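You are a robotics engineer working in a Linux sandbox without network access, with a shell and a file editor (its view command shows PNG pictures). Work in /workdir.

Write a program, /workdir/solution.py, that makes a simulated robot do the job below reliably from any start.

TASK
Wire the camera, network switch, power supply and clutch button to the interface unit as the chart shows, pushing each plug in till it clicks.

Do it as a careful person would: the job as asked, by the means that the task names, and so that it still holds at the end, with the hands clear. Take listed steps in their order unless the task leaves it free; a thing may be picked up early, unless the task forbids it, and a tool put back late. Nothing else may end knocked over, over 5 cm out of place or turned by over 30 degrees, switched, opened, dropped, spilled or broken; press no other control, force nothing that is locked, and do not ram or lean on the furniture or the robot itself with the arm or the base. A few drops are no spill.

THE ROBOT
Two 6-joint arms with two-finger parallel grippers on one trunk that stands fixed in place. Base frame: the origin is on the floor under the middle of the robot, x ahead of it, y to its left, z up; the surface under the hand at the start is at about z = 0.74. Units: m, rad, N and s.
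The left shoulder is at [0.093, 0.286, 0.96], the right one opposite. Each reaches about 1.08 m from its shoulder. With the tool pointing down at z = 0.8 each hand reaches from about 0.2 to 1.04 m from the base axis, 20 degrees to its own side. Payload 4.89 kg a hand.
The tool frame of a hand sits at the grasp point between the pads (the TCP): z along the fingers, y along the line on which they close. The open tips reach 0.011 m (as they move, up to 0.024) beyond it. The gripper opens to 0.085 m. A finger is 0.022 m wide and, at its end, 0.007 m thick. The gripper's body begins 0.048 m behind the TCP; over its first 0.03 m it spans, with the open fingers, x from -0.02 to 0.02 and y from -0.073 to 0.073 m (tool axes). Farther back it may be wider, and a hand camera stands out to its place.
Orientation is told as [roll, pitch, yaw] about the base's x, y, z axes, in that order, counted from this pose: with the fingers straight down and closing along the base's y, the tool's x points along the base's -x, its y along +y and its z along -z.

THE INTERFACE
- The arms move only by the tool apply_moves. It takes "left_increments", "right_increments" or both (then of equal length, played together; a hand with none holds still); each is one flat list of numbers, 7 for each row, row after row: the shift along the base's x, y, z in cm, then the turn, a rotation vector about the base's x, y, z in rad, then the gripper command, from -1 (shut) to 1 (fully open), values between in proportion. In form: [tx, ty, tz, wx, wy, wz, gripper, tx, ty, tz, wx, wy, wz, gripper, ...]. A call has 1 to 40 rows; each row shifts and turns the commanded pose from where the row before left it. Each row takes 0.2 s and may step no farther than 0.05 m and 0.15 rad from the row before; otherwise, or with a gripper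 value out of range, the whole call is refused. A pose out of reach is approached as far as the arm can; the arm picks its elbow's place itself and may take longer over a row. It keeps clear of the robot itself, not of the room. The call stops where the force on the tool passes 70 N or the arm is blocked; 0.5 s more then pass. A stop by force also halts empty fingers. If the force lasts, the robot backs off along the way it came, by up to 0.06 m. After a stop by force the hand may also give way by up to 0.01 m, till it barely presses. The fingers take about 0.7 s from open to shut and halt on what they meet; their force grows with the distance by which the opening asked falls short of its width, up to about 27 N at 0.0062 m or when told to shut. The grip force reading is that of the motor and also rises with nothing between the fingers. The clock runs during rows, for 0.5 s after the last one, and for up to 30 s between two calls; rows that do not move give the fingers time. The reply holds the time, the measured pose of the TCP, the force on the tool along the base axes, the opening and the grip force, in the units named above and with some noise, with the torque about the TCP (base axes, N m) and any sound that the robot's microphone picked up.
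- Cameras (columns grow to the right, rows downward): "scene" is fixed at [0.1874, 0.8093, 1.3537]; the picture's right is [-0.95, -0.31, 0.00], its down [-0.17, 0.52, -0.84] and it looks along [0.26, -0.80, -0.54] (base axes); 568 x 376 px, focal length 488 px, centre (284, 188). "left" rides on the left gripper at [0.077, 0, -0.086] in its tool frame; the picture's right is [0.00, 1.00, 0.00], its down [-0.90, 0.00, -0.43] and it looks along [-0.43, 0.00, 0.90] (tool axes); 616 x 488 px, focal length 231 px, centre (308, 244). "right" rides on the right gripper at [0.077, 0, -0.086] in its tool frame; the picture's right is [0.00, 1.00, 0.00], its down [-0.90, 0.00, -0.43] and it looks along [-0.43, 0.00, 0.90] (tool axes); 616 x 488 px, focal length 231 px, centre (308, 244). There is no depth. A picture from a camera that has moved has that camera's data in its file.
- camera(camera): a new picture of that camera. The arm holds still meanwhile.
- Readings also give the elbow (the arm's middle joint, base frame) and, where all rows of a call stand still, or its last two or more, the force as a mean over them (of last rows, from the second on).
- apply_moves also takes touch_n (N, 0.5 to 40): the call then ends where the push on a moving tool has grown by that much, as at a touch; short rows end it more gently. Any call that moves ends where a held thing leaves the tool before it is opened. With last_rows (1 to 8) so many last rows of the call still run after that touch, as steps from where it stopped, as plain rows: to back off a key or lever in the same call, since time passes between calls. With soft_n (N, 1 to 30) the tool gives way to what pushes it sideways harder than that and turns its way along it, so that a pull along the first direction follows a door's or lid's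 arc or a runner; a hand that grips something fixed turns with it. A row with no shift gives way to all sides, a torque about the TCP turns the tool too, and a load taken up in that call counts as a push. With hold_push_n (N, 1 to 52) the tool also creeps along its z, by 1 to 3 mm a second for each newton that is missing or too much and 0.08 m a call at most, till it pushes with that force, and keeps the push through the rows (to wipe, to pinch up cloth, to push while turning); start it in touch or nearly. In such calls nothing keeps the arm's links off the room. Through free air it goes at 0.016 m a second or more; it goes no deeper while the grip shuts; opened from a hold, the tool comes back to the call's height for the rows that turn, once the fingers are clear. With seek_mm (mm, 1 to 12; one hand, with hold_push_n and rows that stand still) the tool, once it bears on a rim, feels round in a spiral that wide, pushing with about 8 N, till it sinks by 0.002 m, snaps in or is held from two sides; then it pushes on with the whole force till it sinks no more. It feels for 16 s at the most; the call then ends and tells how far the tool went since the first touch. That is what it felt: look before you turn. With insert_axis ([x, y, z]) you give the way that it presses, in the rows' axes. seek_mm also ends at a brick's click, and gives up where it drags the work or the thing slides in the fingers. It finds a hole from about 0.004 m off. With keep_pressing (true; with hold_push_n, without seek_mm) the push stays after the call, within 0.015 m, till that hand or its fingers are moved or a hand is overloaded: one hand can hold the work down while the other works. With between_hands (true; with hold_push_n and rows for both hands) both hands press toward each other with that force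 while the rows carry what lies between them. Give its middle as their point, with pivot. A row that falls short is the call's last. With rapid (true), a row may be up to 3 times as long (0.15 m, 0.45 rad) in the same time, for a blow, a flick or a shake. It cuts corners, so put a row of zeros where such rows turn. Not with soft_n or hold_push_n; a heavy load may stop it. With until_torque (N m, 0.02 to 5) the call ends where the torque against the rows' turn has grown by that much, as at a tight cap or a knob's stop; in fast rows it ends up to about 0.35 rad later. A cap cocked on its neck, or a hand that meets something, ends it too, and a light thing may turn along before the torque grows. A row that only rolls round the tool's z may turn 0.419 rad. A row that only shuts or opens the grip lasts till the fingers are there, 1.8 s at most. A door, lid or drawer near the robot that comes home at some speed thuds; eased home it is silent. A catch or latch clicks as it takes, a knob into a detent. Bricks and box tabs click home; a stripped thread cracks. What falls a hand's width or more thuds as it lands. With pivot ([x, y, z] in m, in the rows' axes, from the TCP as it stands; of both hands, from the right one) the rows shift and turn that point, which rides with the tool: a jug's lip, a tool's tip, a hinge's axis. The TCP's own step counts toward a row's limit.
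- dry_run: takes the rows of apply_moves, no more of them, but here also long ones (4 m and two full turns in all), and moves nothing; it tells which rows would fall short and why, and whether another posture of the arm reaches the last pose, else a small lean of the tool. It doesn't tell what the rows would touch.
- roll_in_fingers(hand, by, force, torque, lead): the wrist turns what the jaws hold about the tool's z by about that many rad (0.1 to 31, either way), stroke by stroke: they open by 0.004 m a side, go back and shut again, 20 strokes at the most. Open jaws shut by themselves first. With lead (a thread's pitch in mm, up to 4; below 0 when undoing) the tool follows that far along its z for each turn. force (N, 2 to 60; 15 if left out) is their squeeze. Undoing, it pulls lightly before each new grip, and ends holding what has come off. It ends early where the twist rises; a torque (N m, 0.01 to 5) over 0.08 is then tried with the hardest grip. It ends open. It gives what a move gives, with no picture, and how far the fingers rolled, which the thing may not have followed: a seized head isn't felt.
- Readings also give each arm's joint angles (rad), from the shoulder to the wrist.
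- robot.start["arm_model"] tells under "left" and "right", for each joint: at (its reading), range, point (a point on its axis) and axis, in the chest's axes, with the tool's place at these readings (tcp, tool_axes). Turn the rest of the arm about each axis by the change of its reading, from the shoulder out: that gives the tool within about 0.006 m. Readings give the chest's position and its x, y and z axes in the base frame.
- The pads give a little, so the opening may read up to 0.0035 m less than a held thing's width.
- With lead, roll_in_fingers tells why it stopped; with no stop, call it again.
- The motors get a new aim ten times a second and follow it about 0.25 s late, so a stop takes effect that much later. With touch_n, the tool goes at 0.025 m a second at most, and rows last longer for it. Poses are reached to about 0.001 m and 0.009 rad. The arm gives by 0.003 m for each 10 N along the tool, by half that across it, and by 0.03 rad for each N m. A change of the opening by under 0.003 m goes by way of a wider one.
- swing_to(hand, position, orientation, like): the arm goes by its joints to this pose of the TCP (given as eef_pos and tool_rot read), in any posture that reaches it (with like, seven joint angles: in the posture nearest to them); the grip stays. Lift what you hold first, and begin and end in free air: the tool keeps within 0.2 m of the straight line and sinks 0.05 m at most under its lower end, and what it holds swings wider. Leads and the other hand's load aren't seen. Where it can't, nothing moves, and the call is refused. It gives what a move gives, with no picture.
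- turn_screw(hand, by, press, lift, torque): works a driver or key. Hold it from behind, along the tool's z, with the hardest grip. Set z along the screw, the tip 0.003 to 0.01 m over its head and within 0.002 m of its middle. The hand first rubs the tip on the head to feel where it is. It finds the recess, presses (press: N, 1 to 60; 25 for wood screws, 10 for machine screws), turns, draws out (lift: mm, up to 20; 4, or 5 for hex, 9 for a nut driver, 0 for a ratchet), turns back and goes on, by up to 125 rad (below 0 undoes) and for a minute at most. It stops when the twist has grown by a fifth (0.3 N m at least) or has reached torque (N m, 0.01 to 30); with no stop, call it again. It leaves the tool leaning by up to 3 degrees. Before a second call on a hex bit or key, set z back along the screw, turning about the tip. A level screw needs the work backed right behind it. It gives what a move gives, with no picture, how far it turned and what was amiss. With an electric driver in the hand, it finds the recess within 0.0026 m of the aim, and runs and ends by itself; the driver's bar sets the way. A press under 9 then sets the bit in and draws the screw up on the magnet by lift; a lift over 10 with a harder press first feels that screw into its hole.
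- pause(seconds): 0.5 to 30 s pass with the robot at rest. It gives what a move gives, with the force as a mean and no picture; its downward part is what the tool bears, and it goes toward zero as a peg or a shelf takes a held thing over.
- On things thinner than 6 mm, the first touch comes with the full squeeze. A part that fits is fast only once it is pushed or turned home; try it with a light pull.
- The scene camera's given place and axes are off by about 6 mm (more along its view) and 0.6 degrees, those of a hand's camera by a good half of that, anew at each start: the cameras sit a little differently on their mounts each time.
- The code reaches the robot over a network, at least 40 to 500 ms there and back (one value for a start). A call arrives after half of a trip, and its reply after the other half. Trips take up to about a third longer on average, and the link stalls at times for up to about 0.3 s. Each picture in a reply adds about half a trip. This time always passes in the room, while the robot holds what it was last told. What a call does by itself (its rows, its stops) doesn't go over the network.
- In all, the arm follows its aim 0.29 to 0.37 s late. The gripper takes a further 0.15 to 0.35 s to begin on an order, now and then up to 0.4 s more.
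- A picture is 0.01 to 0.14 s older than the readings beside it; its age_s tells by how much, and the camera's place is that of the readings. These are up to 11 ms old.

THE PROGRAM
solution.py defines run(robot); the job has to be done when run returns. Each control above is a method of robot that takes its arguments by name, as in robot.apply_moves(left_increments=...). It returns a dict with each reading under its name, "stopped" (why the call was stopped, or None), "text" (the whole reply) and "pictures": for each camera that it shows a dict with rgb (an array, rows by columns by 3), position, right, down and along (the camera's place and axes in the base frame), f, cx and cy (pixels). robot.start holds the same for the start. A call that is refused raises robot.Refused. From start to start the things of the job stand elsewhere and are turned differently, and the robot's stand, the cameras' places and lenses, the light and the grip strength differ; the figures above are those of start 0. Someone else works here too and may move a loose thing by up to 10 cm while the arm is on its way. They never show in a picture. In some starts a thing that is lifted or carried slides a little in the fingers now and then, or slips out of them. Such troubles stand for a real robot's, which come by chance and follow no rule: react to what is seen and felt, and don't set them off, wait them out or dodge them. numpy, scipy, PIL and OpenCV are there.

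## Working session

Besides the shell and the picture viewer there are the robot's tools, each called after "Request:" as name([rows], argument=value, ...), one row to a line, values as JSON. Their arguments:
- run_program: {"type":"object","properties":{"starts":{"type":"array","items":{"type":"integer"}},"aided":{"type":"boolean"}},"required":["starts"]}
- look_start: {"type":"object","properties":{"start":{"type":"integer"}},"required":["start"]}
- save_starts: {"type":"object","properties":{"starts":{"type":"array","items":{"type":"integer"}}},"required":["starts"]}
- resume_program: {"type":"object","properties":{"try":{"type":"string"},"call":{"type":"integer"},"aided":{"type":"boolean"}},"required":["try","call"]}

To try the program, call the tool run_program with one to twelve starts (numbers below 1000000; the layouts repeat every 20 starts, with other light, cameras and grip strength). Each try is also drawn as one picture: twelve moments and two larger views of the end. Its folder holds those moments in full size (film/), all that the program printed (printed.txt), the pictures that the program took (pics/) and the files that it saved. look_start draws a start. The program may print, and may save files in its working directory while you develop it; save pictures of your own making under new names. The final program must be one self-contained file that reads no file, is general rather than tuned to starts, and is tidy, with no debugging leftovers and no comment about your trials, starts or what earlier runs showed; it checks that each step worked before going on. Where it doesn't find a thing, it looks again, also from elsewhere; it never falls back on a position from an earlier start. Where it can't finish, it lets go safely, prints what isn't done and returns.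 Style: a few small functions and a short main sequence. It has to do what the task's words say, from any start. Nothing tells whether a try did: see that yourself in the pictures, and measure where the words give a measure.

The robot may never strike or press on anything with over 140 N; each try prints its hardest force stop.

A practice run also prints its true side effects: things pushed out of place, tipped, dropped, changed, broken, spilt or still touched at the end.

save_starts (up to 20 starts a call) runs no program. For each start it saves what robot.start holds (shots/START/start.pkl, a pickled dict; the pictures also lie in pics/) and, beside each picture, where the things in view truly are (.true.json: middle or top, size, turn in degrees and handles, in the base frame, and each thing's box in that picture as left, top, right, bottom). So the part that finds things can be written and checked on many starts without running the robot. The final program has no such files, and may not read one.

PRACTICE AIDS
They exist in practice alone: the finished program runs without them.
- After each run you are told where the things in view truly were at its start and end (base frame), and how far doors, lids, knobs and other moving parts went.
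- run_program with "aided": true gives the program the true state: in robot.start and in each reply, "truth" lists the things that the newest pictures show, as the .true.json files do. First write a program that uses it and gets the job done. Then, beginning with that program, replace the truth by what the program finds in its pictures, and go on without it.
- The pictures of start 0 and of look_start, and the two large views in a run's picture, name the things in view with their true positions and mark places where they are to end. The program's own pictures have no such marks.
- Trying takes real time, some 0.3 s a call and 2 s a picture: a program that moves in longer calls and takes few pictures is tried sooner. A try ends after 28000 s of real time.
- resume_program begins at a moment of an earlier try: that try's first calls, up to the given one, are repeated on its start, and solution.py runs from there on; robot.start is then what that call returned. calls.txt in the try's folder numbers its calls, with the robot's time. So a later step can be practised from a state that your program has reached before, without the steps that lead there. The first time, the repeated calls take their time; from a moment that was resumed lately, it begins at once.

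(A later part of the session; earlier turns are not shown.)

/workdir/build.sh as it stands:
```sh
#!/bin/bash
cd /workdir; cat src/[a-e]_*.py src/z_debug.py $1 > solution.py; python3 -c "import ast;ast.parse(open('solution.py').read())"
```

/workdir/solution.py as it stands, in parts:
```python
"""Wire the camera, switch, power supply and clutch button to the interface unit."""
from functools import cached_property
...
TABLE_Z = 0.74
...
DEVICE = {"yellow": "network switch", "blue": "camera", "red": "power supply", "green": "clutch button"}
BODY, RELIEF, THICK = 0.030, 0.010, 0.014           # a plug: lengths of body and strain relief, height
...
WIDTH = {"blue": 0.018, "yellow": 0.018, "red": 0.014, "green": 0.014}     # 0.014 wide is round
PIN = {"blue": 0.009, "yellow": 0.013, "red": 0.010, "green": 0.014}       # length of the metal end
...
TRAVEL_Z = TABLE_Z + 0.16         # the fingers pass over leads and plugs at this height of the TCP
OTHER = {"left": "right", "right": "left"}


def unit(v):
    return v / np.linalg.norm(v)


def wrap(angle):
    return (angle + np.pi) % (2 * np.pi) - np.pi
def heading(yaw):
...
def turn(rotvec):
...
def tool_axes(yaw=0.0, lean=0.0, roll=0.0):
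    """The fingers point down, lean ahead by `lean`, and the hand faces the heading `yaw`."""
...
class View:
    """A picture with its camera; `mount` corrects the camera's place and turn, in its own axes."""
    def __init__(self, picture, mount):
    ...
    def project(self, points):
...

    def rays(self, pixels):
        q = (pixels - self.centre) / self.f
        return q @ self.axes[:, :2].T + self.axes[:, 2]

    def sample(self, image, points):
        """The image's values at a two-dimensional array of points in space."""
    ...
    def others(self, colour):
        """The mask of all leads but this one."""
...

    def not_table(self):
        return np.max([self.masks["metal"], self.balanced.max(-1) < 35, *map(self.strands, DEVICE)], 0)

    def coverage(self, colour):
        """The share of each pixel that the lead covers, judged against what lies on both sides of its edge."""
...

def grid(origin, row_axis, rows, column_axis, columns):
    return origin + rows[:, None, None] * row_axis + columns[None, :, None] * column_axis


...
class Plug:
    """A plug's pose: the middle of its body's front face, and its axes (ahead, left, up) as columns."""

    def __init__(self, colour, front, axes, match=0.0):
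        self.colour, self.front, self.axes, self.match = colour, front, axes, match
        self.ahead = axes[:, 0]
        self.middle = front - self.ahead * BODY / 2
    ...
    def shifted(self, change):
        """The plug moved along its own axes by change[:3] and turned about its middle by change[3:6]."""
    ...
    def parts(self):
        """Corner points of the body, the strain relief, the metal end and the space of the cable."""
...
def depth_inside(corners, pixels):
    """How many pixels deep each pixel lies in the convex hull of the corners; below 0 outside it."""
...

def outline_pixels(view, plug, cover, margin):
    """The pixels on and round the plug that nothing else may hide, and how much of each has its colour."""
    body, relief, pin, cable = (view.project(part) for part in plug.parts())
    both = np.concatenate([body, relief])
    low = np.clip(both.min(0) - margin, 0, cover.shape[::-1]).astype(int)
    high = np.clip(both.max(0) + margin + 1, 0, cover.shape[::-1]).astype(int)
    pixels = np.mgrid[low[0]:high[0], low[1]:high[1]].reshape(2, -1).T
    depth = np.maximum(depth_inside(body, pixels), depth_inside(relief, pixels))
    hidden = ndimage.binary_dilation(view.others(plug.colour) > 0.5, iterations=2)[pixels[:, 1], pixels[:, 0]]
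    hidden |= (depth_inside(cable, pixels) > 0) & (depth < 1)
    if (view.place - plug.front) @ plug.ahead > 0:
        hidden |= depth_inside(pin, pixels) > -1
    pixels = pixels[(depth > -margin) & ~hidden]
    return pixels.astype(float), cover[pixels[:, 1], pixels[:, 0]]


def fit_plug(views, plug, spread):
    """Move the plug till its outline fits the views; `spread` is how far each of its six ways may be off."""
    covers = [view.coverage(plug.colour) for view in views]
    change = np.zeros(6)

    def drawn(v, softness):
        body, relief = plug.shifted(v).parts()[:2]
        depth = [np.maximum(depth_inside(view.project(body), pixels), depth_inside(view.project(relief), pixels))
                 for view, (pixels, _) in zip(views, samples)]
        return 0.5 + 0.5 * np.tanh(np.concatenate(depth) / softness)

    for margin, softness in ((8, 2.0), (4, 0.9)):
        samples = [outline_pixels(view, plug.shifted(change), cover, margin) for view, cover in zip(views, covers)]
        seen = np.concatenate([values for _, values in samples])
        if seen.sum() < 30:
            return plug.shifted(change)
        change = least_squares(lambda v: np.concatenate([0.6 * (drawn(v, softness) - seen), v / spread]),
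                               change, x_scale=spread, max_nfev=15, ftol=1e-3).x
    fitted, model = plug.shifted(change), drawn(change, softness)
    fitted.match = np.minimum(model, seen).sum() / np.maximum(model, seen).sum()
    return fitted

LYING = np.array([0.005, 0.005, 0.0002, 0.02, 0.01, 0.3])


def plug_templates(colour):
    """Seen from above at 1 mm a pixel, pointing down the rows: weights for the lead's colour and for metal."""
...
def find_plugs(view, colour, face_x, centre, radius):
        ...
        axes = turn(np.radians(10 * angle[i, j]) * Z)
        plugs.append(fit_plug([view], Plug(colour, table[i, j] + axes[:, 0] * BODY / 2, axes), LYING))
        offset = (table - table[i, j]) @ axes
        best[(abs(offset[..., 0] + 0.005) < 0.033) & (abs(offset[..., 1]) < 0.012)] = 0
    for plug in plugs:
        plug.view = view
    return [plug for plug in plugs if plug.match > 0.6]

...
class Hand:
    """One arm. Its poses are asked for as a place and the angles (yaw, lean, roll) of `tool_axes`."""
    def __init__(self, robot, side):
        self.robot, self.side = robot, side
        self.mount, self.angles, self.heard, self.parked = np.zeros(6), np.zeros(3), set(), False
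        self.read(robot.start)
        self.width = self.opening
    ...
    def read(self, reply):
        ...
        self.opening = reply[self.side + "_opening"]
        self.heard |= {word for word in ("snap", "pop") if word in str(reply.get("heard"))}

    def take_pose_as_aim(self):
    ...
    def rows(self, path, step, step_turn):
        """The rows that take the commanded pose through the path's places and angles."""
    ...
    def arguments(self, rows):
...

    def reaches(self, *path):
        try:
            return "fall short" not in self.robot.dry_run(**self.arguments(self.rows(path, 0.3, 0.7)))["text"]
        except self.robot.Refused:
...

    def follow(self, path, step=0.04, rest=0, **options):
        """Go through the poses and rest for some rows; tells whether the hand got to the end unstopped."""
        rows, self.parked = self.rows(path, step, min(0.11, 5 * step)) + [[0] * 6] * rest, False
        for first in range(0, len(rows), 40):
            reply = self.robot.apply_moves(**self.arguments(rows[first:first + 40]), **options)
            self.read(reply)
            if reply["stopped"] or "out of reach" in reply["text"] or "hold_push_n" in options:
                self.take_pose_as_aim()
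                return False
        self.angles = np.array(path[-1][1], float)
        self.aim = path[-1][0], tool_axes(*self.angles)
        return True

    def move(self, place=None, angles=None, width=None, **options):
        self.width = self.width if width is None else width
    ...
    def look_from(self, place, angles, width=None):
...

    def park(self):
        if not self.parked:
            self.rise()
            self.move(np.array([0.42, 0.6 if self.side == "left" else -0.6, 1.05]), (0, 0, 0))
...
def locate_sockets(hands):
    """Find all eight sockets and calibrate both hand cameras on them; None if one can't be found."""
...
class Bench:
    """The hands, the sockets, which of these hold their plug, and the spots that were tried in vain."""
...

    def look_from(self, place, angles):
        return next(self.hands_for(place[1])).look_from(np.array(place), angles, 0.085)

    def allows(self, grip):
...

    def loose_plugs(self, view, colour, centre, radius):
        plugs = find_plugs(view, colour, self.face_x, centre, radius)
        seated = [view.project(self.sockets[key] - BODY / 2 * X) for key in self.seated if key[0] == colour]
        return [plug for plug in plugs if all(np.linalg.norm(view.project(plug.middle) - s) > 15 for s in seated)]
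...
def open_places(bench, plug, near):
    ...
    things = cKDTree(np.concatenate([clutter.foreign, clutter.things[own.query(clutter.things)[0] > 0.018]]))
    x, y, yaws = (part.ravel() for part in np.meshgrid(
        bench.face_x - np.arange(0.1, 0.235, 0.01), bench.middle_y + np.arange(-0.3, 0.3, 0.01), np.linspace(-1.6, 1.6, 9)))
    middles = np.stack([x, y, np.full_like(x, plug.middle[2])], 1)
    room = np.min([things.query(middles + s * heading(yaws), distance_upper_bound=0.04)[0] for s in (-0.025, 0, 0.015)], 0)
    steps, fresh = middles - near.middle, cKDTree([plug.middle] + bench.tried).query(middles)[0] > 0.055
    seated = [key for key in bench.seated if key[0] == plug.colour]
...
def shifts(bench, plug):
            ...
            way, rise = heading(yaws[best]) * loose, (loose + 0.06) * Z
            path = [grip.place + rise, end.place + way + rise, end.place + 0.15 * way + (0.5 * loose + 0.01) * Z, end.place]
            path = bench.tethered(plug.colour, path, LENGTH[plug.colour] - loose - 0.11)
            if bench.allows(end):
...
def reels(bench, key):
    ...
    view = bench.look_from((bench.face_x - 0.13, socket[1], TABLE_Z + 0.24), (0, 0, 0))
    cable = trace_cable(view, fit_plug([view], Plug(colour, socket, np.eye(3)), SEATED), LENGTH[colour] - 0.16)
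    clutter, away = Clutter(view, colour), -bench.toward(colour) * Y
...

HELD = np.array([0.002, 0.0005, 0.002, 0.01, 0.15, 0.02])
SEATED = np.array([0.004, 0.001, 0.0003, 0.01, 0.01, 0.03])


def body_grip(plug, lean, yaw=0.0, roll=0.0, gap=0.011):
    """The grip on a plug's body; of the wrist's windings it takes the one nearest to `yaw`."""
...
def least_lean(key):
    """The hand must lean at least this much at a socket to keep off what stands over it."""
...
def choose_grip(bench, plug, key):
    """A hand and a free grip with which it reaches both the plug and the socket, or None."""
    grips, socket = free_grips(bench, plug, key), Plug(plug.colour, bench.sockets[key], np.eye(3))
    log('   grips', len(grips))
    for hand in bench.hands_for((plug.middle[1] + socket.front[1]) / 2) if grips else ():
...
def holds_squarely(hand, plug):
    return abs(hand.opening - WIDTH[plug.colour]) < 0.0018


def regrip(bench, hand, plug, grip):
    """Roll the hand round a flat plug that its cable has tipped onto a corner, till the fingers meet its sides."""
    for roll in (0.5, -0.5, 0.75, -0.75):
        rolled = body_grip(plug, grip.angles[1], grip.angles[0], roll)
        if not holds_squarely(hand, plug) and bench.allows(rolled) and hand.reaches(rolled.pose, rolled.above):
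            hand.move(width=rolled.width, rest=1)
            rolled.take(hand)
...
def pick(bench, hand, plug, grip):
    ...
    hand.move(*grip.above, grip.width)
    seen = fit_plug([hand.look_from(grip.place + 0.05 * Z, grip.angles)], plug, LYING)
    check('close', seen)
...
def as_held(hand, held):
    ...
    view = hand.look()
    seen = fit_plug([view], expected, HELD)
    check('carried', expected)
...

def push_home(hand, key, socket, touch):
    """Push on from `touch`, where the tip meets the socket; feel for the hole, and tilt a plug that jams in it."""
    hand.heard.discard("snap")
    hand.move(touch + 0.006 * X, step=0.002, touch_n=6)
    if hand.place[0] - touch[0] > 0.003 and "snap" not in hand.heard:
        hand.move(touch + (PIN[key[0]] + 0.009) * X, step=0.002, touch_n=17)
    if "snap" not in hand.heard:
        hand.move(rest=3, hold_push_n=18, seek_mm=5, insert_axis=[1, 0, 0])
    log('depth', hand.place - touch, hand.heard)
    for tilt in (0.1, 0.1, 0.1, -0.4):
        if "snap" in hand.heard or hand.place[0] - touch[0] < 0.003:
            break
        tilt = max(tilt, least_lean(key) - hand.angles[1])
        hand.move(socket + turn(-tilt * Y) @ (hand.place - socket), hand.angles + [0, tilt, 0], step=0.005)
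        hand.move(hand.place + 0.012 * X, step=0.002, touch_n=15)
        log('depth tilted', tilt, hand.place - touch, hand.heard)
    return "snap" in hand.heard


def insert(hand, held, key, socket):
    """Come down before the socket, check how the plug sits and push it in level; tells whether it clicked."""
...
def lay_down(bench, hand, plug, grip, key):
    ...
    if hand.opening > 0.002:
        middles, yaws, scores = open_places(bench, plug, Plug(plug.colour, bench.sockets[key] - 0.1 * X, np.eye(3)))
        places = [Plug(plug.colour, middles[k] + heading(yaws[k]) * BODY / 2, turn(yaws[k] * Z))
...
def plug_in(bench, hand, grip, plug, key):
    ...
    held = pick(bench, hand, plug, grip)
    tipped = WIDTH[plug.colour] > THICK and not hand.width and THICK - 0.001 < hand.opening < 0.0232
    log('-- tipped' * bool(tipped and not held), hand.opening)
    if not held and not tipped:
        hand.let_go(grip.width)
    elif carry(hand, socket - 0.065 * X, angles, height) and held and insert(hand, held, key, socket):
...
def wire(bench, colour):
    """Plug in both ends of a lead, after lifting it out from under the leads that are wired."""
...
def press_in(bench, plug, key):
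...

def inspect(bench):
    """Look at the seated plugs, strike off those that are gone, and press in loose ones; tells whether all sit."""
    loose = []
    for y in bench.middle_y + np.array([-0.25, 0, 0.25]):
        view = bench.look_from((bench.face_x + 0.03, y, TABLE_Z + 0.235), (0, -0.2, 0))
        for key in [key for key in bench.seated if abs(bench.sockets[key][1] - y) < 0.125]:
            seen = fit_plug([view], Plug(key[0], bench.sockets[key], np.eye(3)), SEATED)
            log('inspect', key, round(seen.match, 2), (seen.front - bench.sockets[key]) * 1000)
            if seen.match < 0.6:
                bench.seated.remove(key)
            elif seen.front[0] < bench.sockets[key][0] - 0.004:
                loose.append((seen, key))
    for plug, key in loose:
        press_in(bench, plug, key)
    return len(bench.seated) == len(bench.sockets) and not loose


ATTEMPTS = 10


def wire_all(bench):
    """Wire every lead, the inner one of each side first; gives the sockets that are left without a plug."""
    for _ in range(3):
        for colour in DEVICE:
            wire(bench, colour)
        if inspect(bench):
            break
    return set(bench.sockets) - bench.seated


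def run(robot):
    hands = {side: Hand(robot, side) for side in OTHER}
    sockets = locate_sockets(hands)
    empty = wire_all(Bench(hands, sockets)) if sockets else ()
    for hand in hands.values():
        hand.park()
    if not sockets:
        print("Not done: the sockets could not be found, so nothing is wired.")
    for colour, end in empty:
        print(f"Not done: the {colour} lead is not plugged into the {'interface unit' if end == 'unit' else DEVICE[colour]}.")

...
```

View /workdir/v/a.png

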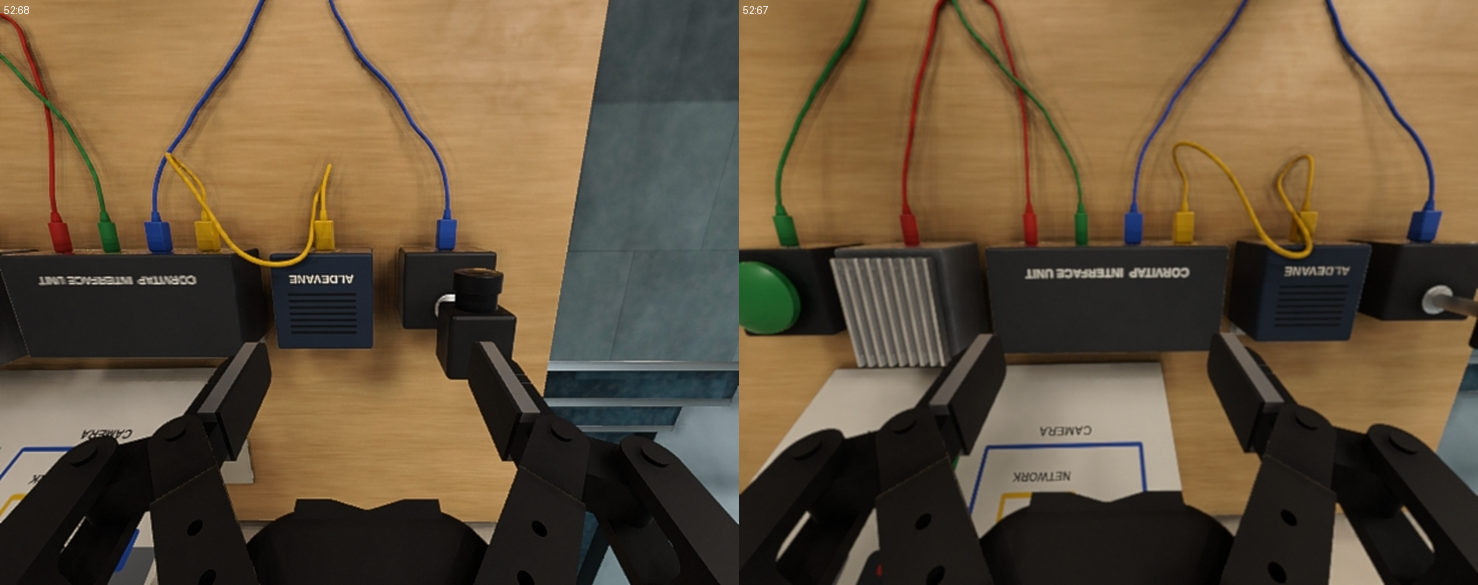

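```bash
cd /workdir && cat > /tmp/e1.py <<'EOF'
from tools.ed import *
# constants
sub(A, '''OTHER = {"left": "right", "right": "left"}
''', '''OTHER = {"left": "right", "right": "left"}
ATTEMPTS, ROUNDS = 10, 3          # goes at one lead in a round, and rounds over all leads

# How far a plug may be from where it is expected: along and about its axes (ahead, left, up).
LYING = np.array([0.005, 0.005, 0.0002, 0.02, 0.01, 0.3])
HELD = np.array([0.002, 0.0005, 0.002, 0.01, 0.15, 0.02])
SEATED = np.array([0.004, 0.001, 0.0003, 0.01, 0.01, 0.03])
''')
sub(C, '''LYING = np.array([0.005, 0.005, 0.0002, 0.02, 0.01, 0.3])


''', '')
sub(J, '''HELD = np.array([0.002, 0.0005, 0.002, 0.01, 0.15, 0.02])
SEATED = np.array([0.004, 0.001, 0.0003, 0.01, 0.01, 0.03])


''', '')
sub(C, '''    def __init__(self, colour, front, axes, match=0.0):
        self.colour, self.front, self.axes, self.match = colour, front, axes, match
''', '''    def __init__(self, colour, front, axes=np.eye(3)):
        self.colour, self.front, self.axes = colour, front, axes
        self.view, self.match = None, 0.0      # the view that it was fitted to, and how well, from 0 to 1
''')
# fit_plug only ever gets one view
between(C, 'def outline_pixels', 'def plug_templates', '''def outline_pixels(view, plug, cover, margin):
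    """The pixels on and round the plug that nothing else may hide, and how much of each has its colour."""
    body, relief, pin, cable = (view.project(part) for part in plug.parts())
    both = np.concatenate([body, relief])
    low = np.clip(both.min(0) - margin, 0, cover.shape[::-1]).astype(int)
    high = np.clip(both.max(0) + margin + 1, 0, cover.shape[::-1]).astype(int)
    pixels = np.mgrid[low[0]:high[0], low[1]:high[1]].reshape(2, -1).T
    depth = np.maximum(depth_inside(body, pixels), depth_inside(relief, pixels))
    hidden = ndimage.binary_dilation(view.others(plug.colour) > 0.5, iterations=2)[pixels[:, 1], pixels[:, 0]]
    hidden |= (depth_inside(cable, pixels) > 0) & (depth < 1)
    if (view.place - plug.front) @ plug.ahead > 0:
        hidden |= depth_inside(pin, pixels) > -1
    pixels = pixels[(depth > -margin) & ~hidden]
    return pixels.astype(float), cover[pixels[:, 1], pixels[:, 0]]


def fit_plug(view, plug, spread):
    """Move the plug till its outline fits the view; `spread` is how far each of its six ways may be off."""
    cover, change = view.coverage(plug.colour), np.zeros(6)

    def drawn(v):
        body, relief = (depth_inside(view.project(part), pixels) for part in plug.shifted(v).parts()[:2])
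        return 0.5 + 0.5 * np.tanh(np.maximum(body, relief) / softness)

    for margin, softness in ((8, 2.0), (4, 0.9)):
        pixels, seen = outline_pixels(view, plug.shifted(change), cover, margin)
        if seen.sum() < 30:
            return plug.shifted(change)
        change = least_squares(lambda v: np.concatenate([0.6 * (drawn(v) - seen), v / spread]),
                               change, x_scale=spread, max_nfev=15, ftol=1e-3).x
    fitted, model = plug.shifted(change), drawn(change)
    fitted.view, fitted.match = view, np.minimum(model, seen).sum() / np.maximum(model, seen).sum()
    return fitted


''')
sub(C, 'fit_plug([view], Plug(colour, table', 'fit_plug(view, Plug(colour, table')
sub(C, '''    for plug in plugs:
        plug.view = view
''', '')
sub(J, 'fit_plug([view], Plug(colour, socket, np.eye(3)), SEATED)', 'fit_plug(view, Plug(colour, socket), SEATED)')
sub(J, 'fit_plug([hand.look_from(grip.place + 0.05 * Z, grip.angles)], plug, LYING)', 'fit_plug(hand.look_from(grip.place + 0.05 * Z, grip.angles), plug, LYING)')
sub(J, 'fit_plug([view], expected, HELD)', 'fit_plug(view, expected, HELD)')
sub(J, 'Plug(plug.colour, bench.sockets[key], np.eye(3))\n    log(', 'Plug(plug.colour, bench.sockets[key])\n    log(')
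sub(J, 'Plug(plug.colour, bench.sockets[key] - 0.1 * X, np.eye(3))', 'Plug(plug.colour, bench.sockets[key] - 0.1 * X)')
# the click
sub(D, '''        self.mount, self.angles, self.heard, self.parked = np.zeros(6), np.zeros(3), set(), False
''', '''        self.mount, self.angles, self.clicked, self.parked = np.zeros(6), np.zeros(3), False, False
''')
sub(D, '''        self.heard |= {word for word in ("snap", "pop") if word in str(reply.get("heard"))}
''', '''        self.clicked |= "snap" in str(reply.get("heard"))
''')
between(J, 'def push_home', 'def insert', '''def push_home(hand, key, socket, touch):
    """Push on from `touch`, where the tip meets the socket; feel for the hole, and tilt a plug that jams in it."""
    hand.clicked = False
    hand.move(touch + 0.006 * X, step=0.002, touch_n=6)
    if hand.place[0] - touch[0] > 0.003 and not hand.clicked:
        hand.move(touch + (PIN[key[0]] + 0.009) * X, step=0.002, touch_n=17)
    if not hand.clicked:
        hand.move(rest=3, hold_push_n=18, seek_mm=5, insert_axis=[1, 0, 0])
    log('depth', hand.place - touch, 'snap' * hand.clicked)
    for tilt in (0.1, 0.1, 0.1, -0.4):
        if hand.clicked or hand.place[0] - touch[0] < 0.003:
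            break
        tilt = max(tilt, least_lean(key) - hand.angles[1])
        hand.move(socket + turn(-tilt * Y) @ (hand.place - socket), hand.angles + [0, tilt, 0], step=0.005)
        hand.move(hand.place + 0.012 * X, step=0.002, touch_n=15)
        log('depth tilted', tilt, hand.place - touch, 'snap' * hand.clicked)
    return hand.clicked


''')
between(J, 'def inspect', None, '''def inspect(bench):
    """Look at the seated plugs, at doubtful ones from elsewhere too; strikes off lost ones and gives loose ones."""
    doubtful = {key: Plug(key[0], bench.sockets[key]) for key in bench.seated}
    for y, reach in ((-0.25, 0.125), (0, 0.125), (0.25, 0.125), (0.14, 0.2), (-0.14, 0.2)):
        keys = [key for key in doubtful if abs(bench.sockets[key][1] - bench.middle_y - y) < reach]
        if keys:
            view = bench.look_from((bench.face_x + 0.03, bench.middle_y + y, TABLE_Z + 0.235), (0, -0.2, 0))
        for key in keys:
            doubtful[key] = seen = fit_plug(view, Plug(key[0], bench.sockets[key]), SEATED)
            log('inspect', key, round(seen.match, 2), (seen.front - bench.sockets[key]) * 1000)
            if seen.match > 0.6 and seen.front[0] > bench.sockets[key][0] - 0.004:
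                del doubtful[key]
    loose = {key: plug for key, plug in doubtful.items() if plug.match > 0.6}
    bench.seated -= doubtful.keys() - loose.keys()
    return loose


def wire_all(bench):
    """Wire every lead, the inner one of each side first; gives the sockets that are left without a firm plug."""
    loose = {}
    for _ in range(ROUNDS):
        for key, plug in loose.items():
            press_in(bench, plug, key)
        for colour in DEVICE:
            wire(bench, colour)
        loose = inspect(bench)
        unwired = [key for key in bench.sockets if key not in bench.seated or key in loose]
        if not unwired:
            break
    return unwired


def run(robot):
    hands = {side: Hand(robot, side) for side in OTHER}
    sockets = locate_sockets(hands)
    unwired = wire_all(Bench(hands, sockets)) if sockets else []
    for hand in hands.values():
        hand.park()
    if not sockets:
        print("Not done: the sockets could not be found, so nothing is wired.")
    for colour, end in unwired:
        where = "interface unit" if end == "unit" else DEVICE[colour]
        print(f"Not done: the {colour} lead is not plugged into the {where}.")
''')
between(D, '    def follow', '    def move', '''    def follow(self, path, step=0.04, rest=0, **options):
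        """Go through the poses and rest for some rows; tells whether the hand got to the end unstopped."""
        rows, self.parked = self.rows(path, step, min(0.11, 5 * step)) + [[0] * 6] * rest, False
        for first in range(0, len(rows), 40):
            if not self.play(rows[first:first + 40], options):
                self.take_pose_as_aim()
                return False
        self.angles = np.array(path[-1][1], float)
        self.aim = path[-1][0], tool_axes(*self.angles)
        return True

''')
sub(D, '    def follow', '''    def play(self, rows, options):
        """Send the rows; tells whether the commanded pose is now where they end."""
        try:
            reply = self.robot.apply_moves(**self.arguments(rows), **options)
        except self.robot.Refused:
            return False
        self.read(reply)
        return not (reply["stopped"] or "out of reach" in reply["text"] or "hold_push_n" in options)

    def follow''')
EOF
python3 /tmp/e1.py 2>&1 || PYTHONPATH=. python3 /tmp/e1.py
cat > final.sh <<'EOF'
#!/bin/bash
# the final program: the sources without their debugging lines
cd /workdir; cat src/[a-e]_*.py | grep -vE "^\s*(log\(|check\(|state\(|snap\(\)|grip\.note )" > solution.py
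python3 -c "import ast;ast.parse(open('solution.py').read())"; awk 'length > 120 {print FILENAME": "FNR": "length}' solution.py; wc -l solution.py
EOF
chmod +x final.sh; ./final.sh; grep -n "fit_plug(\[" src/*.py tools/*.py exp/*.py | cut -c1-100
```

```text
solution.py: 697: 124
solution.py: 699: 123
solution.py: 728: 124
1033 solution.py
```

```bash
cd /workdir && cat > /tmp/e2.py <<'EOF'
from tools.ed import *
sub(J, '''    x, y, yaws = (part.ravel() for part in np.meshgrid(
        bench.face_x - np.arange(0.1, 0.235, 0.01), bench.middle_y + np.arange(-0.3, 0.3, 0.01), np.linspace(-1.6, 1.6, 9)))
    middles = np.stack([x, y, np.full_like(x, plug.middle[2])], 1)
    room = np.min([things.query(middles + s * heading(yaws), distance_upper_bound=0.04)[0] for s in (-0.025, 0, 0.015)], 0)
''', '''    xs, ys = bench.face_x - np.arange(0.1, 0.235, 0.01), bench.middle_y + np.arange(-0.3, 0.3, 0.01)
    x, y, yaws = (part.ravel() for part in np.meshgrid(xs, ys, np.linspace(-1.6, 1.6, 9)))
    middles = np.stack([x, y, np.full_like(x, plug.middle[2])], 1)
    room = np.min([things.query(middles + along * heading(yaws), distance_upper_bound=0.04)[0]
                   for along in (-0.025, 0, 0.015)], 0)
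''')
sub(J, '''            path = [grip.place + rise, end.place + way + rise, end.place + 0.15 * way + (0.5 * loose + 0.01) * Z, end.place]
''', '''            touching = end.place + 0.15 * way + (0.5 * loose + 0.01) * Z
            path = [grip.place + rise, end.place + way + rise, touching, end.place]
''')
sub(J, '''    return abs(hand.opening - WIDTH[plug.colour]) < 0.0018

''', '''    return abs(hand.opening - WIDTH[plug.colour]) < 0.0018


def holds_tipped(hand, plug):
    """Whether the shut fingers hold a flat plug by its edges: anywhere from its height to its diagonal."""
    width = WIDTH[plug.colour]
    return width > THICK and not hand.width and THICK - 0.001 < hand.opening < np.hypot(width, THICK) + 0.0004

''')
sub(J, '''    tipped = WIDTH[plug.colour] > THICK and not hand.width and THICK - 0.001 < hand.opening < 0.0232
    log('-- tipped' * bool(tipped and not held), hand.opening)
    if not held and not tipped:
''', '''    log('-- tipped' * bool(holds_tipped(hand, plug) and not held), hand.opening)
    if not held and not holds_tipped(hand, plug):
''')
sub(J, '''    def look_from(self, place, angles):
''', '''    def look_from(self, place, angles):
        """A view from the camera of the hand that is better placed, with its fingers open wide."""
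''')
sub(J, '''    def loose_plugs(self, view, colour, centre, radius):
''', '''    def loose_plugs(self, view, colour, centre, radius):
        """The plugs of this colour in the view, but for those that sit in their sockets."""
''')
sub(A, '''def grid(origin, row_axis, rows, column_axis, columns):
''', '''def grid(origin, row_axis, rows, column_axis, columns):
    """A two-dimensional array of points on a plane in space."""
''')
sub(A, '''    def not_table(self):
''', '''    def not_table(self):
        """The mask of all that a finger must not land on."""
''')
sub(D, '''    def reaches(self, *path):
''', '''    def reaches(self, *path):
        """Whether the arm can go through these poses; nothing moves."""
''')
sub(D, '''    def park(self):
''', '''    def park(self):
        """Wait high up at this hand's side, clear of the work and of the other arm."""
''')
sub(A, '"""Wire the camera, switch, power supply and clutch button to the interface unit."""', '''"""Wire the camera, network switch, power supply and clutch button to the interface unit.

Each device is joined to the unit's socket of its own colour by the lead of that colour. The sockets are found, and
the hand cameras calibrated, from several views. Then each plug is found on the table, drawn clear of other leads if
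need be, gripped, and pushed in till it clicks. A last look makes sure that all eight still sit.
"""''')
EOF
PYTHONPATH=. python3 /tmp/e2.py; ./final.sh; python3 - <<'EOF'
# crude unused-name check
import ast, re
src = open('/workdir/solution.py').read(); tree = ast.parse(src)
for node in ast.walk(tree):
    if isinstance(node, ast.FunctionDef):
        if len(re.findall(r'\b' + node.name + r'\b', src)) < 2: print('unused function', node.name)
        stores = {n.id for n in ast.walk(node) if isinstance(n, ast.Name) and isinstance(n.ctx, ast.Store)} | {a.arg for a in node.args.args}
        loads = {n.id for n in ast.walk(node) if isinstance(n, ast.Name) and isinstance(n.ctx, ast.Load)}
        un = stores - loads - {'_', 'self'}
        if un: print(node.name, 'unused', un)
        if node.end_lineno - node.lineno > 22: print(node.name, 'lines', node.end_lineno - node.lineno)
for node in tree.body:
    if isinstance(node, ast.Assign):
        for n in ast.walk(node.targets[0]):
            if isinstance(n, ast.Name) and len(re.findall(r'\b' + n.id + r'\b', src)) < 2: print('unused const', n.id)
import builtins
names = {n.id for n in ast.walk(tree) if isinstance(n, ast.Name) and isinstance(n.ctx, ast.Load)}
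defs = {n.id for n in ast.walk(tree) if isinstance(n, ast.Name) and isinstance(n.ctx, ast.Store)} | {n.name for n in ast.walk(tree) if isinstance(n, (ast.FunctionDef, ast.ClassDef))} | {n.arg for n in ast.walk(tree) if isinstance(n, ast.arg)} | {(a.asname or a.name) for n in ast.walk(tree) if isinstance(n, (ast.Import, ast.ImportFrom)) for a in n.names}
print('undefined', names - defs - set(dir(builtins)))
EOF
python3 -c "import numpy as np; print(np.hypot(.018,.014)+.0004)"; sed -n '560,700p' solution.py
```

```text
1051 solution.py
adjust lines 24
unused function rays
undefined set()
0.02320350850198276

# ---------------------------------------------------------------- the bench

def view_row(hand, middle, sign):
    """Views of the unit from several sides, and of the devices on this hand's side of it."""
    poses = (((-0.09, 0, 0.09), (0, 0.5, 0)),
             ((-0.075, 0, 0.06), (0.6, 0.5, 0)),
             ((-0.075, 0, 0.06), (0, 0.55, 0.5)),
             ((-0.075, 0, 0.06), (-0.6, 0.5, 0)),
             ((-0.075, 0, 0.06), (0, 0.55, -0.5)),
             ((-0.055, sign * 0.052, 0.035), (0, 0.2, 0)),
             ((-0.06, sign * 0.2, 0.045), (0, 0.3, 0)),
             ((-0.06, sign * 0.325, 0.045), (0, 0.3, 0)),
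             ((-0.1, sign * 0.25, 0.08), (0, 0.5, 0)))
    hand.move(middle + [-0.1, sign * 0.05, 0.16], (0, 0.5, 0))
    views = [(hand.side, hand.look_from(middle + offset, angles)) for offset, angles in poses]
    hand.park()
    return views


def locate_sockets(hands):
    """Find all eight sockets and calibrate both hand cameras on them; None if one can't be found."""
    hands["left"].park()
    looks = (hands["right"].look_from(np.array([x, y, 0.94]), (0, 0.5, 0))
             for x, y in ((0.45, -0.05), (0.4, 0.1), (0.5, -0.2), (0.36, -0.1), (0.5, 0.1)))
    sockets = next(filter(None, map(find_unit, looks)), None)
    if sockets is None:
        return None
    middle, views, mounts = np.mean(list(sockets.values()), 0), [], {side: np.zeros(6) for side in hands}
    for shift in ((0, 0, 0), (-0.015, 0.03, 0.01)):
        views += view_row(hands["right"], middle + shift, -1) + view_row(hands["left"], middle + shift, 1)
        beside = [view for _, view in views if abs(view.place[1] - middle[1]) > 0.15]
        for _ in range(4):
            known = adjust(views, sockets, mounts)
            for colour in DEVICE:
                if (colour, "device") not in known:
                    sockets.update(find_device(beside, colour, sockets[colour, "unit"]))
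        if len(known) == 2 * len(DEVICE):
            for side, hand in hands.items():
                hand.mount = mounts[side]
            return sockets
    return None


class Bench:
    """The hands, the sockets, which of these hold their plug, and the spots that were tried in vain."""

    def __init__(self, hands, sockets):
        self.hands, self.sockets, self.seated, self.tried, self.overview = hands, sockets, set(), [], None
        self.face_x, self.middle_y = np.mean(list(sockets.values()), 0)[:2]

    def hands_for(self, y):
        """Both hands in turn, first the one that is better placed for work at y; the other waits aside."""
        busy_left = self.hands["right"].parked - self.hands["left"].parked
        for side in ("left", "right") if y + 0.07 * busy_left > 0 else ("right", "left"):
            self.hands[OTHER[side]].park()
            yield self.hands[side]

    def look_from(self, place, angles):
        """A view from the camera of the hand that is better placed, with its fingers open wide."""
        return next(self.hands_for(place[1])).look_from(np.array(place), angles, 0.085)

    def allows(self, grip):
        """Whether the grip is a new one and keeps the hand off the devices and the seated plugs."""
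        x, y, z = grip.hand_points().T
        ahead, height = x - self.face_x, z - TABLE_Z
        post, button = (abs(y - self.sockets[colour, "device"][1]) < 0.045 for colour in ("blue", "green"))
        hits = (ahead > -0.004) & (height < np.select([post, button], [0.19, 0.097], 0.076))
        for key in self.seated:
            hits |= (ahead > -0.048) & (abs(y - self.sockets[key][1]) < 0.014) & (z < SOCKET_Z + 0.012)
        return not hits.any() and all(np.linalg.norm((grip.pad - spot) * [1, 1, 3]) > 0.008 for spot in self.tried)

    def toward(self, colour):
        """The side of the unit, 1 for left or -1 for right, on which this colour's device stands."""
        return np.sign(self.sockets[colour, "device"][1] - self.middle_y)

    def open_spot(self, colour):
        """A place for this lead's plugs on the table, in the gap between the leads that run left and right."""
        return np.array([max(self.face_x - 0.18, 0.325), self.middle_y + 0.075 * self.toward(colour), TABLE_Z])

    def off_table(self, points, clear):
        """How far the points lie outside the safe part of the table, which ends `clear` before the devices."""
        x, y = points[:, 0] - self.face_x, points[:, 1] - self.middle_y
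        return np.max([x + clear, -0.23 - x, abs(y) - 0.36, 0 * x], 0)

    def tethered(self, colour, places, slack):
        """The places, drawn in to where this much cable reaches from the lead's seated plug, if it has one."""
        for tail in [self.sockets[key] - TAIL * X for key in self.seated if key[0] == colour]:
            places = [tail + (place - tail) * min(slack / np.linalg.norm(place - tail), 1) for place in places]
        return places

    def loose_plugs(self, view, colour, centre, radius):
        """The plugs of this colour in the view, but for those that sit in their sockets."""
        plugs = find_plugs(view, colour, self.face_x, centre, radius)
        seated = [view.project(self.sockets[key] - BODY / 2 * X) for key in self.seated if key[0] == colour]
        return [plug for plug in plugs if all(np.linalg.norm(view.project(plug.middle) - s) > 15 for s in seated)]


def search(bench, colour, count):
    """Look over the table for that many loose plugs."""
    plugs = []
    for x, y, z in ((-0.12, 0, 0.22), (-0.1, -0.2, 0.2), (-0.1, 0.2, 0.21), (-0.22, 0, 0.2)):
        view = bench.look_from((bench.face_x + x, bench.middle_y + y, TABLE_Z + z), (0, 0, 0))
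        bench.overview = view if not y else bench.overview
        for plug in sorted(bench.loose_plugs(view, colour, view.place, 0.4), key=lambda p: -p.match):
            if all(np.linalg.norm(plug.middle - known.middle) > 0.015 for known in plugs):
                plugs.append(plug)
        if len(plugs) >= count:
            break
    return plugs[:count]


def suits_unit(bench, plug, plugs):
    """How well a plug suits the unit's socket: best if its lead bends toward the device, so that no loop forms."""
    bend = trace_cable(plug.view, plug, LENGTH[plug.colour] / 2 + 0.03)[-1][1] - plug.yaw
    aside = sum((other.middle - plug.middle) @ plug.axes[:, 1] for other in plugs)
    return bench.toward(plug.colour) * (np.clip(20 * aside, -1, 1) - bend)


def buried(bench, plug):
    """Whether a lead that is already wired runs across this plug or its half of the cable."""
    cable = [plug.middle] + [point for point, _ in trace_cable(plug.view, plug, LENGTH[plug.colour] / 2)]
    wired = np.max([plug.view.masks[colour] * ((colour, "device") in bench.seated) for colour in DEVICE], 0)
    return (plug.view.sample(ndimage.maximum_filter(wired, 7), np.array([cable])) > 0.7).any()


def look_down_on(bench, plug):
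    """The plug as it shows from straight above, or None."""
    x, y, _ = plug.middle
    near_post = x > bench.face_x - 0.12 and y > bench.sockets["blue", "device"][1] - 0.13
    view = bench.look_from((x + 0.055, y, TABLE_Z + (0.22 if near_post else 0.14)), (0, -0.2, 0))
    plugs = bench.loose_plugs(view, plug.colour, plug.middle, 0.05)
    return min(plugs, key=lambda p: np.linalg.norm(p.middle - plug.middle), default=None)


def windings(yaw):
    """The wrist can come to a heading that is nearly backward by either way round."""
    return [yaw] if abs(yaw) < 2.2 else [yaw, yaw - np.copysign(2 * np.pi, yaw)]


# ---------------------------------------------------------------- freeing a plug
```

```bash
cd /workdir && PYTHONPATH=. python3 - <<'EOF'
from tools.ed import *
sub(A, '''    def rays(self, pixels):
        q = (pixels - self.centre) / self.f
        return q @ self.axes[:, :2].T + self.axes[:, 2]

''', '')
open('src/z_debug.py','a').write('''def _rays(self, pixels):
    q = (pixels - self.centre) / self.f
    return q @ self.axes[:, :2].T + self.axes[:, 2]
View.rays = _rays
''')
EOF
./final.sh; cp -r src src_v026; cp solution.py solution_v026.py; grep -nE "open\(|pickle|truth|log\(|DEBUG|start[0-9]" solution.py; python3 -c "import solution; print('ok')"
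```

```text
1047 solution.py
ok
```

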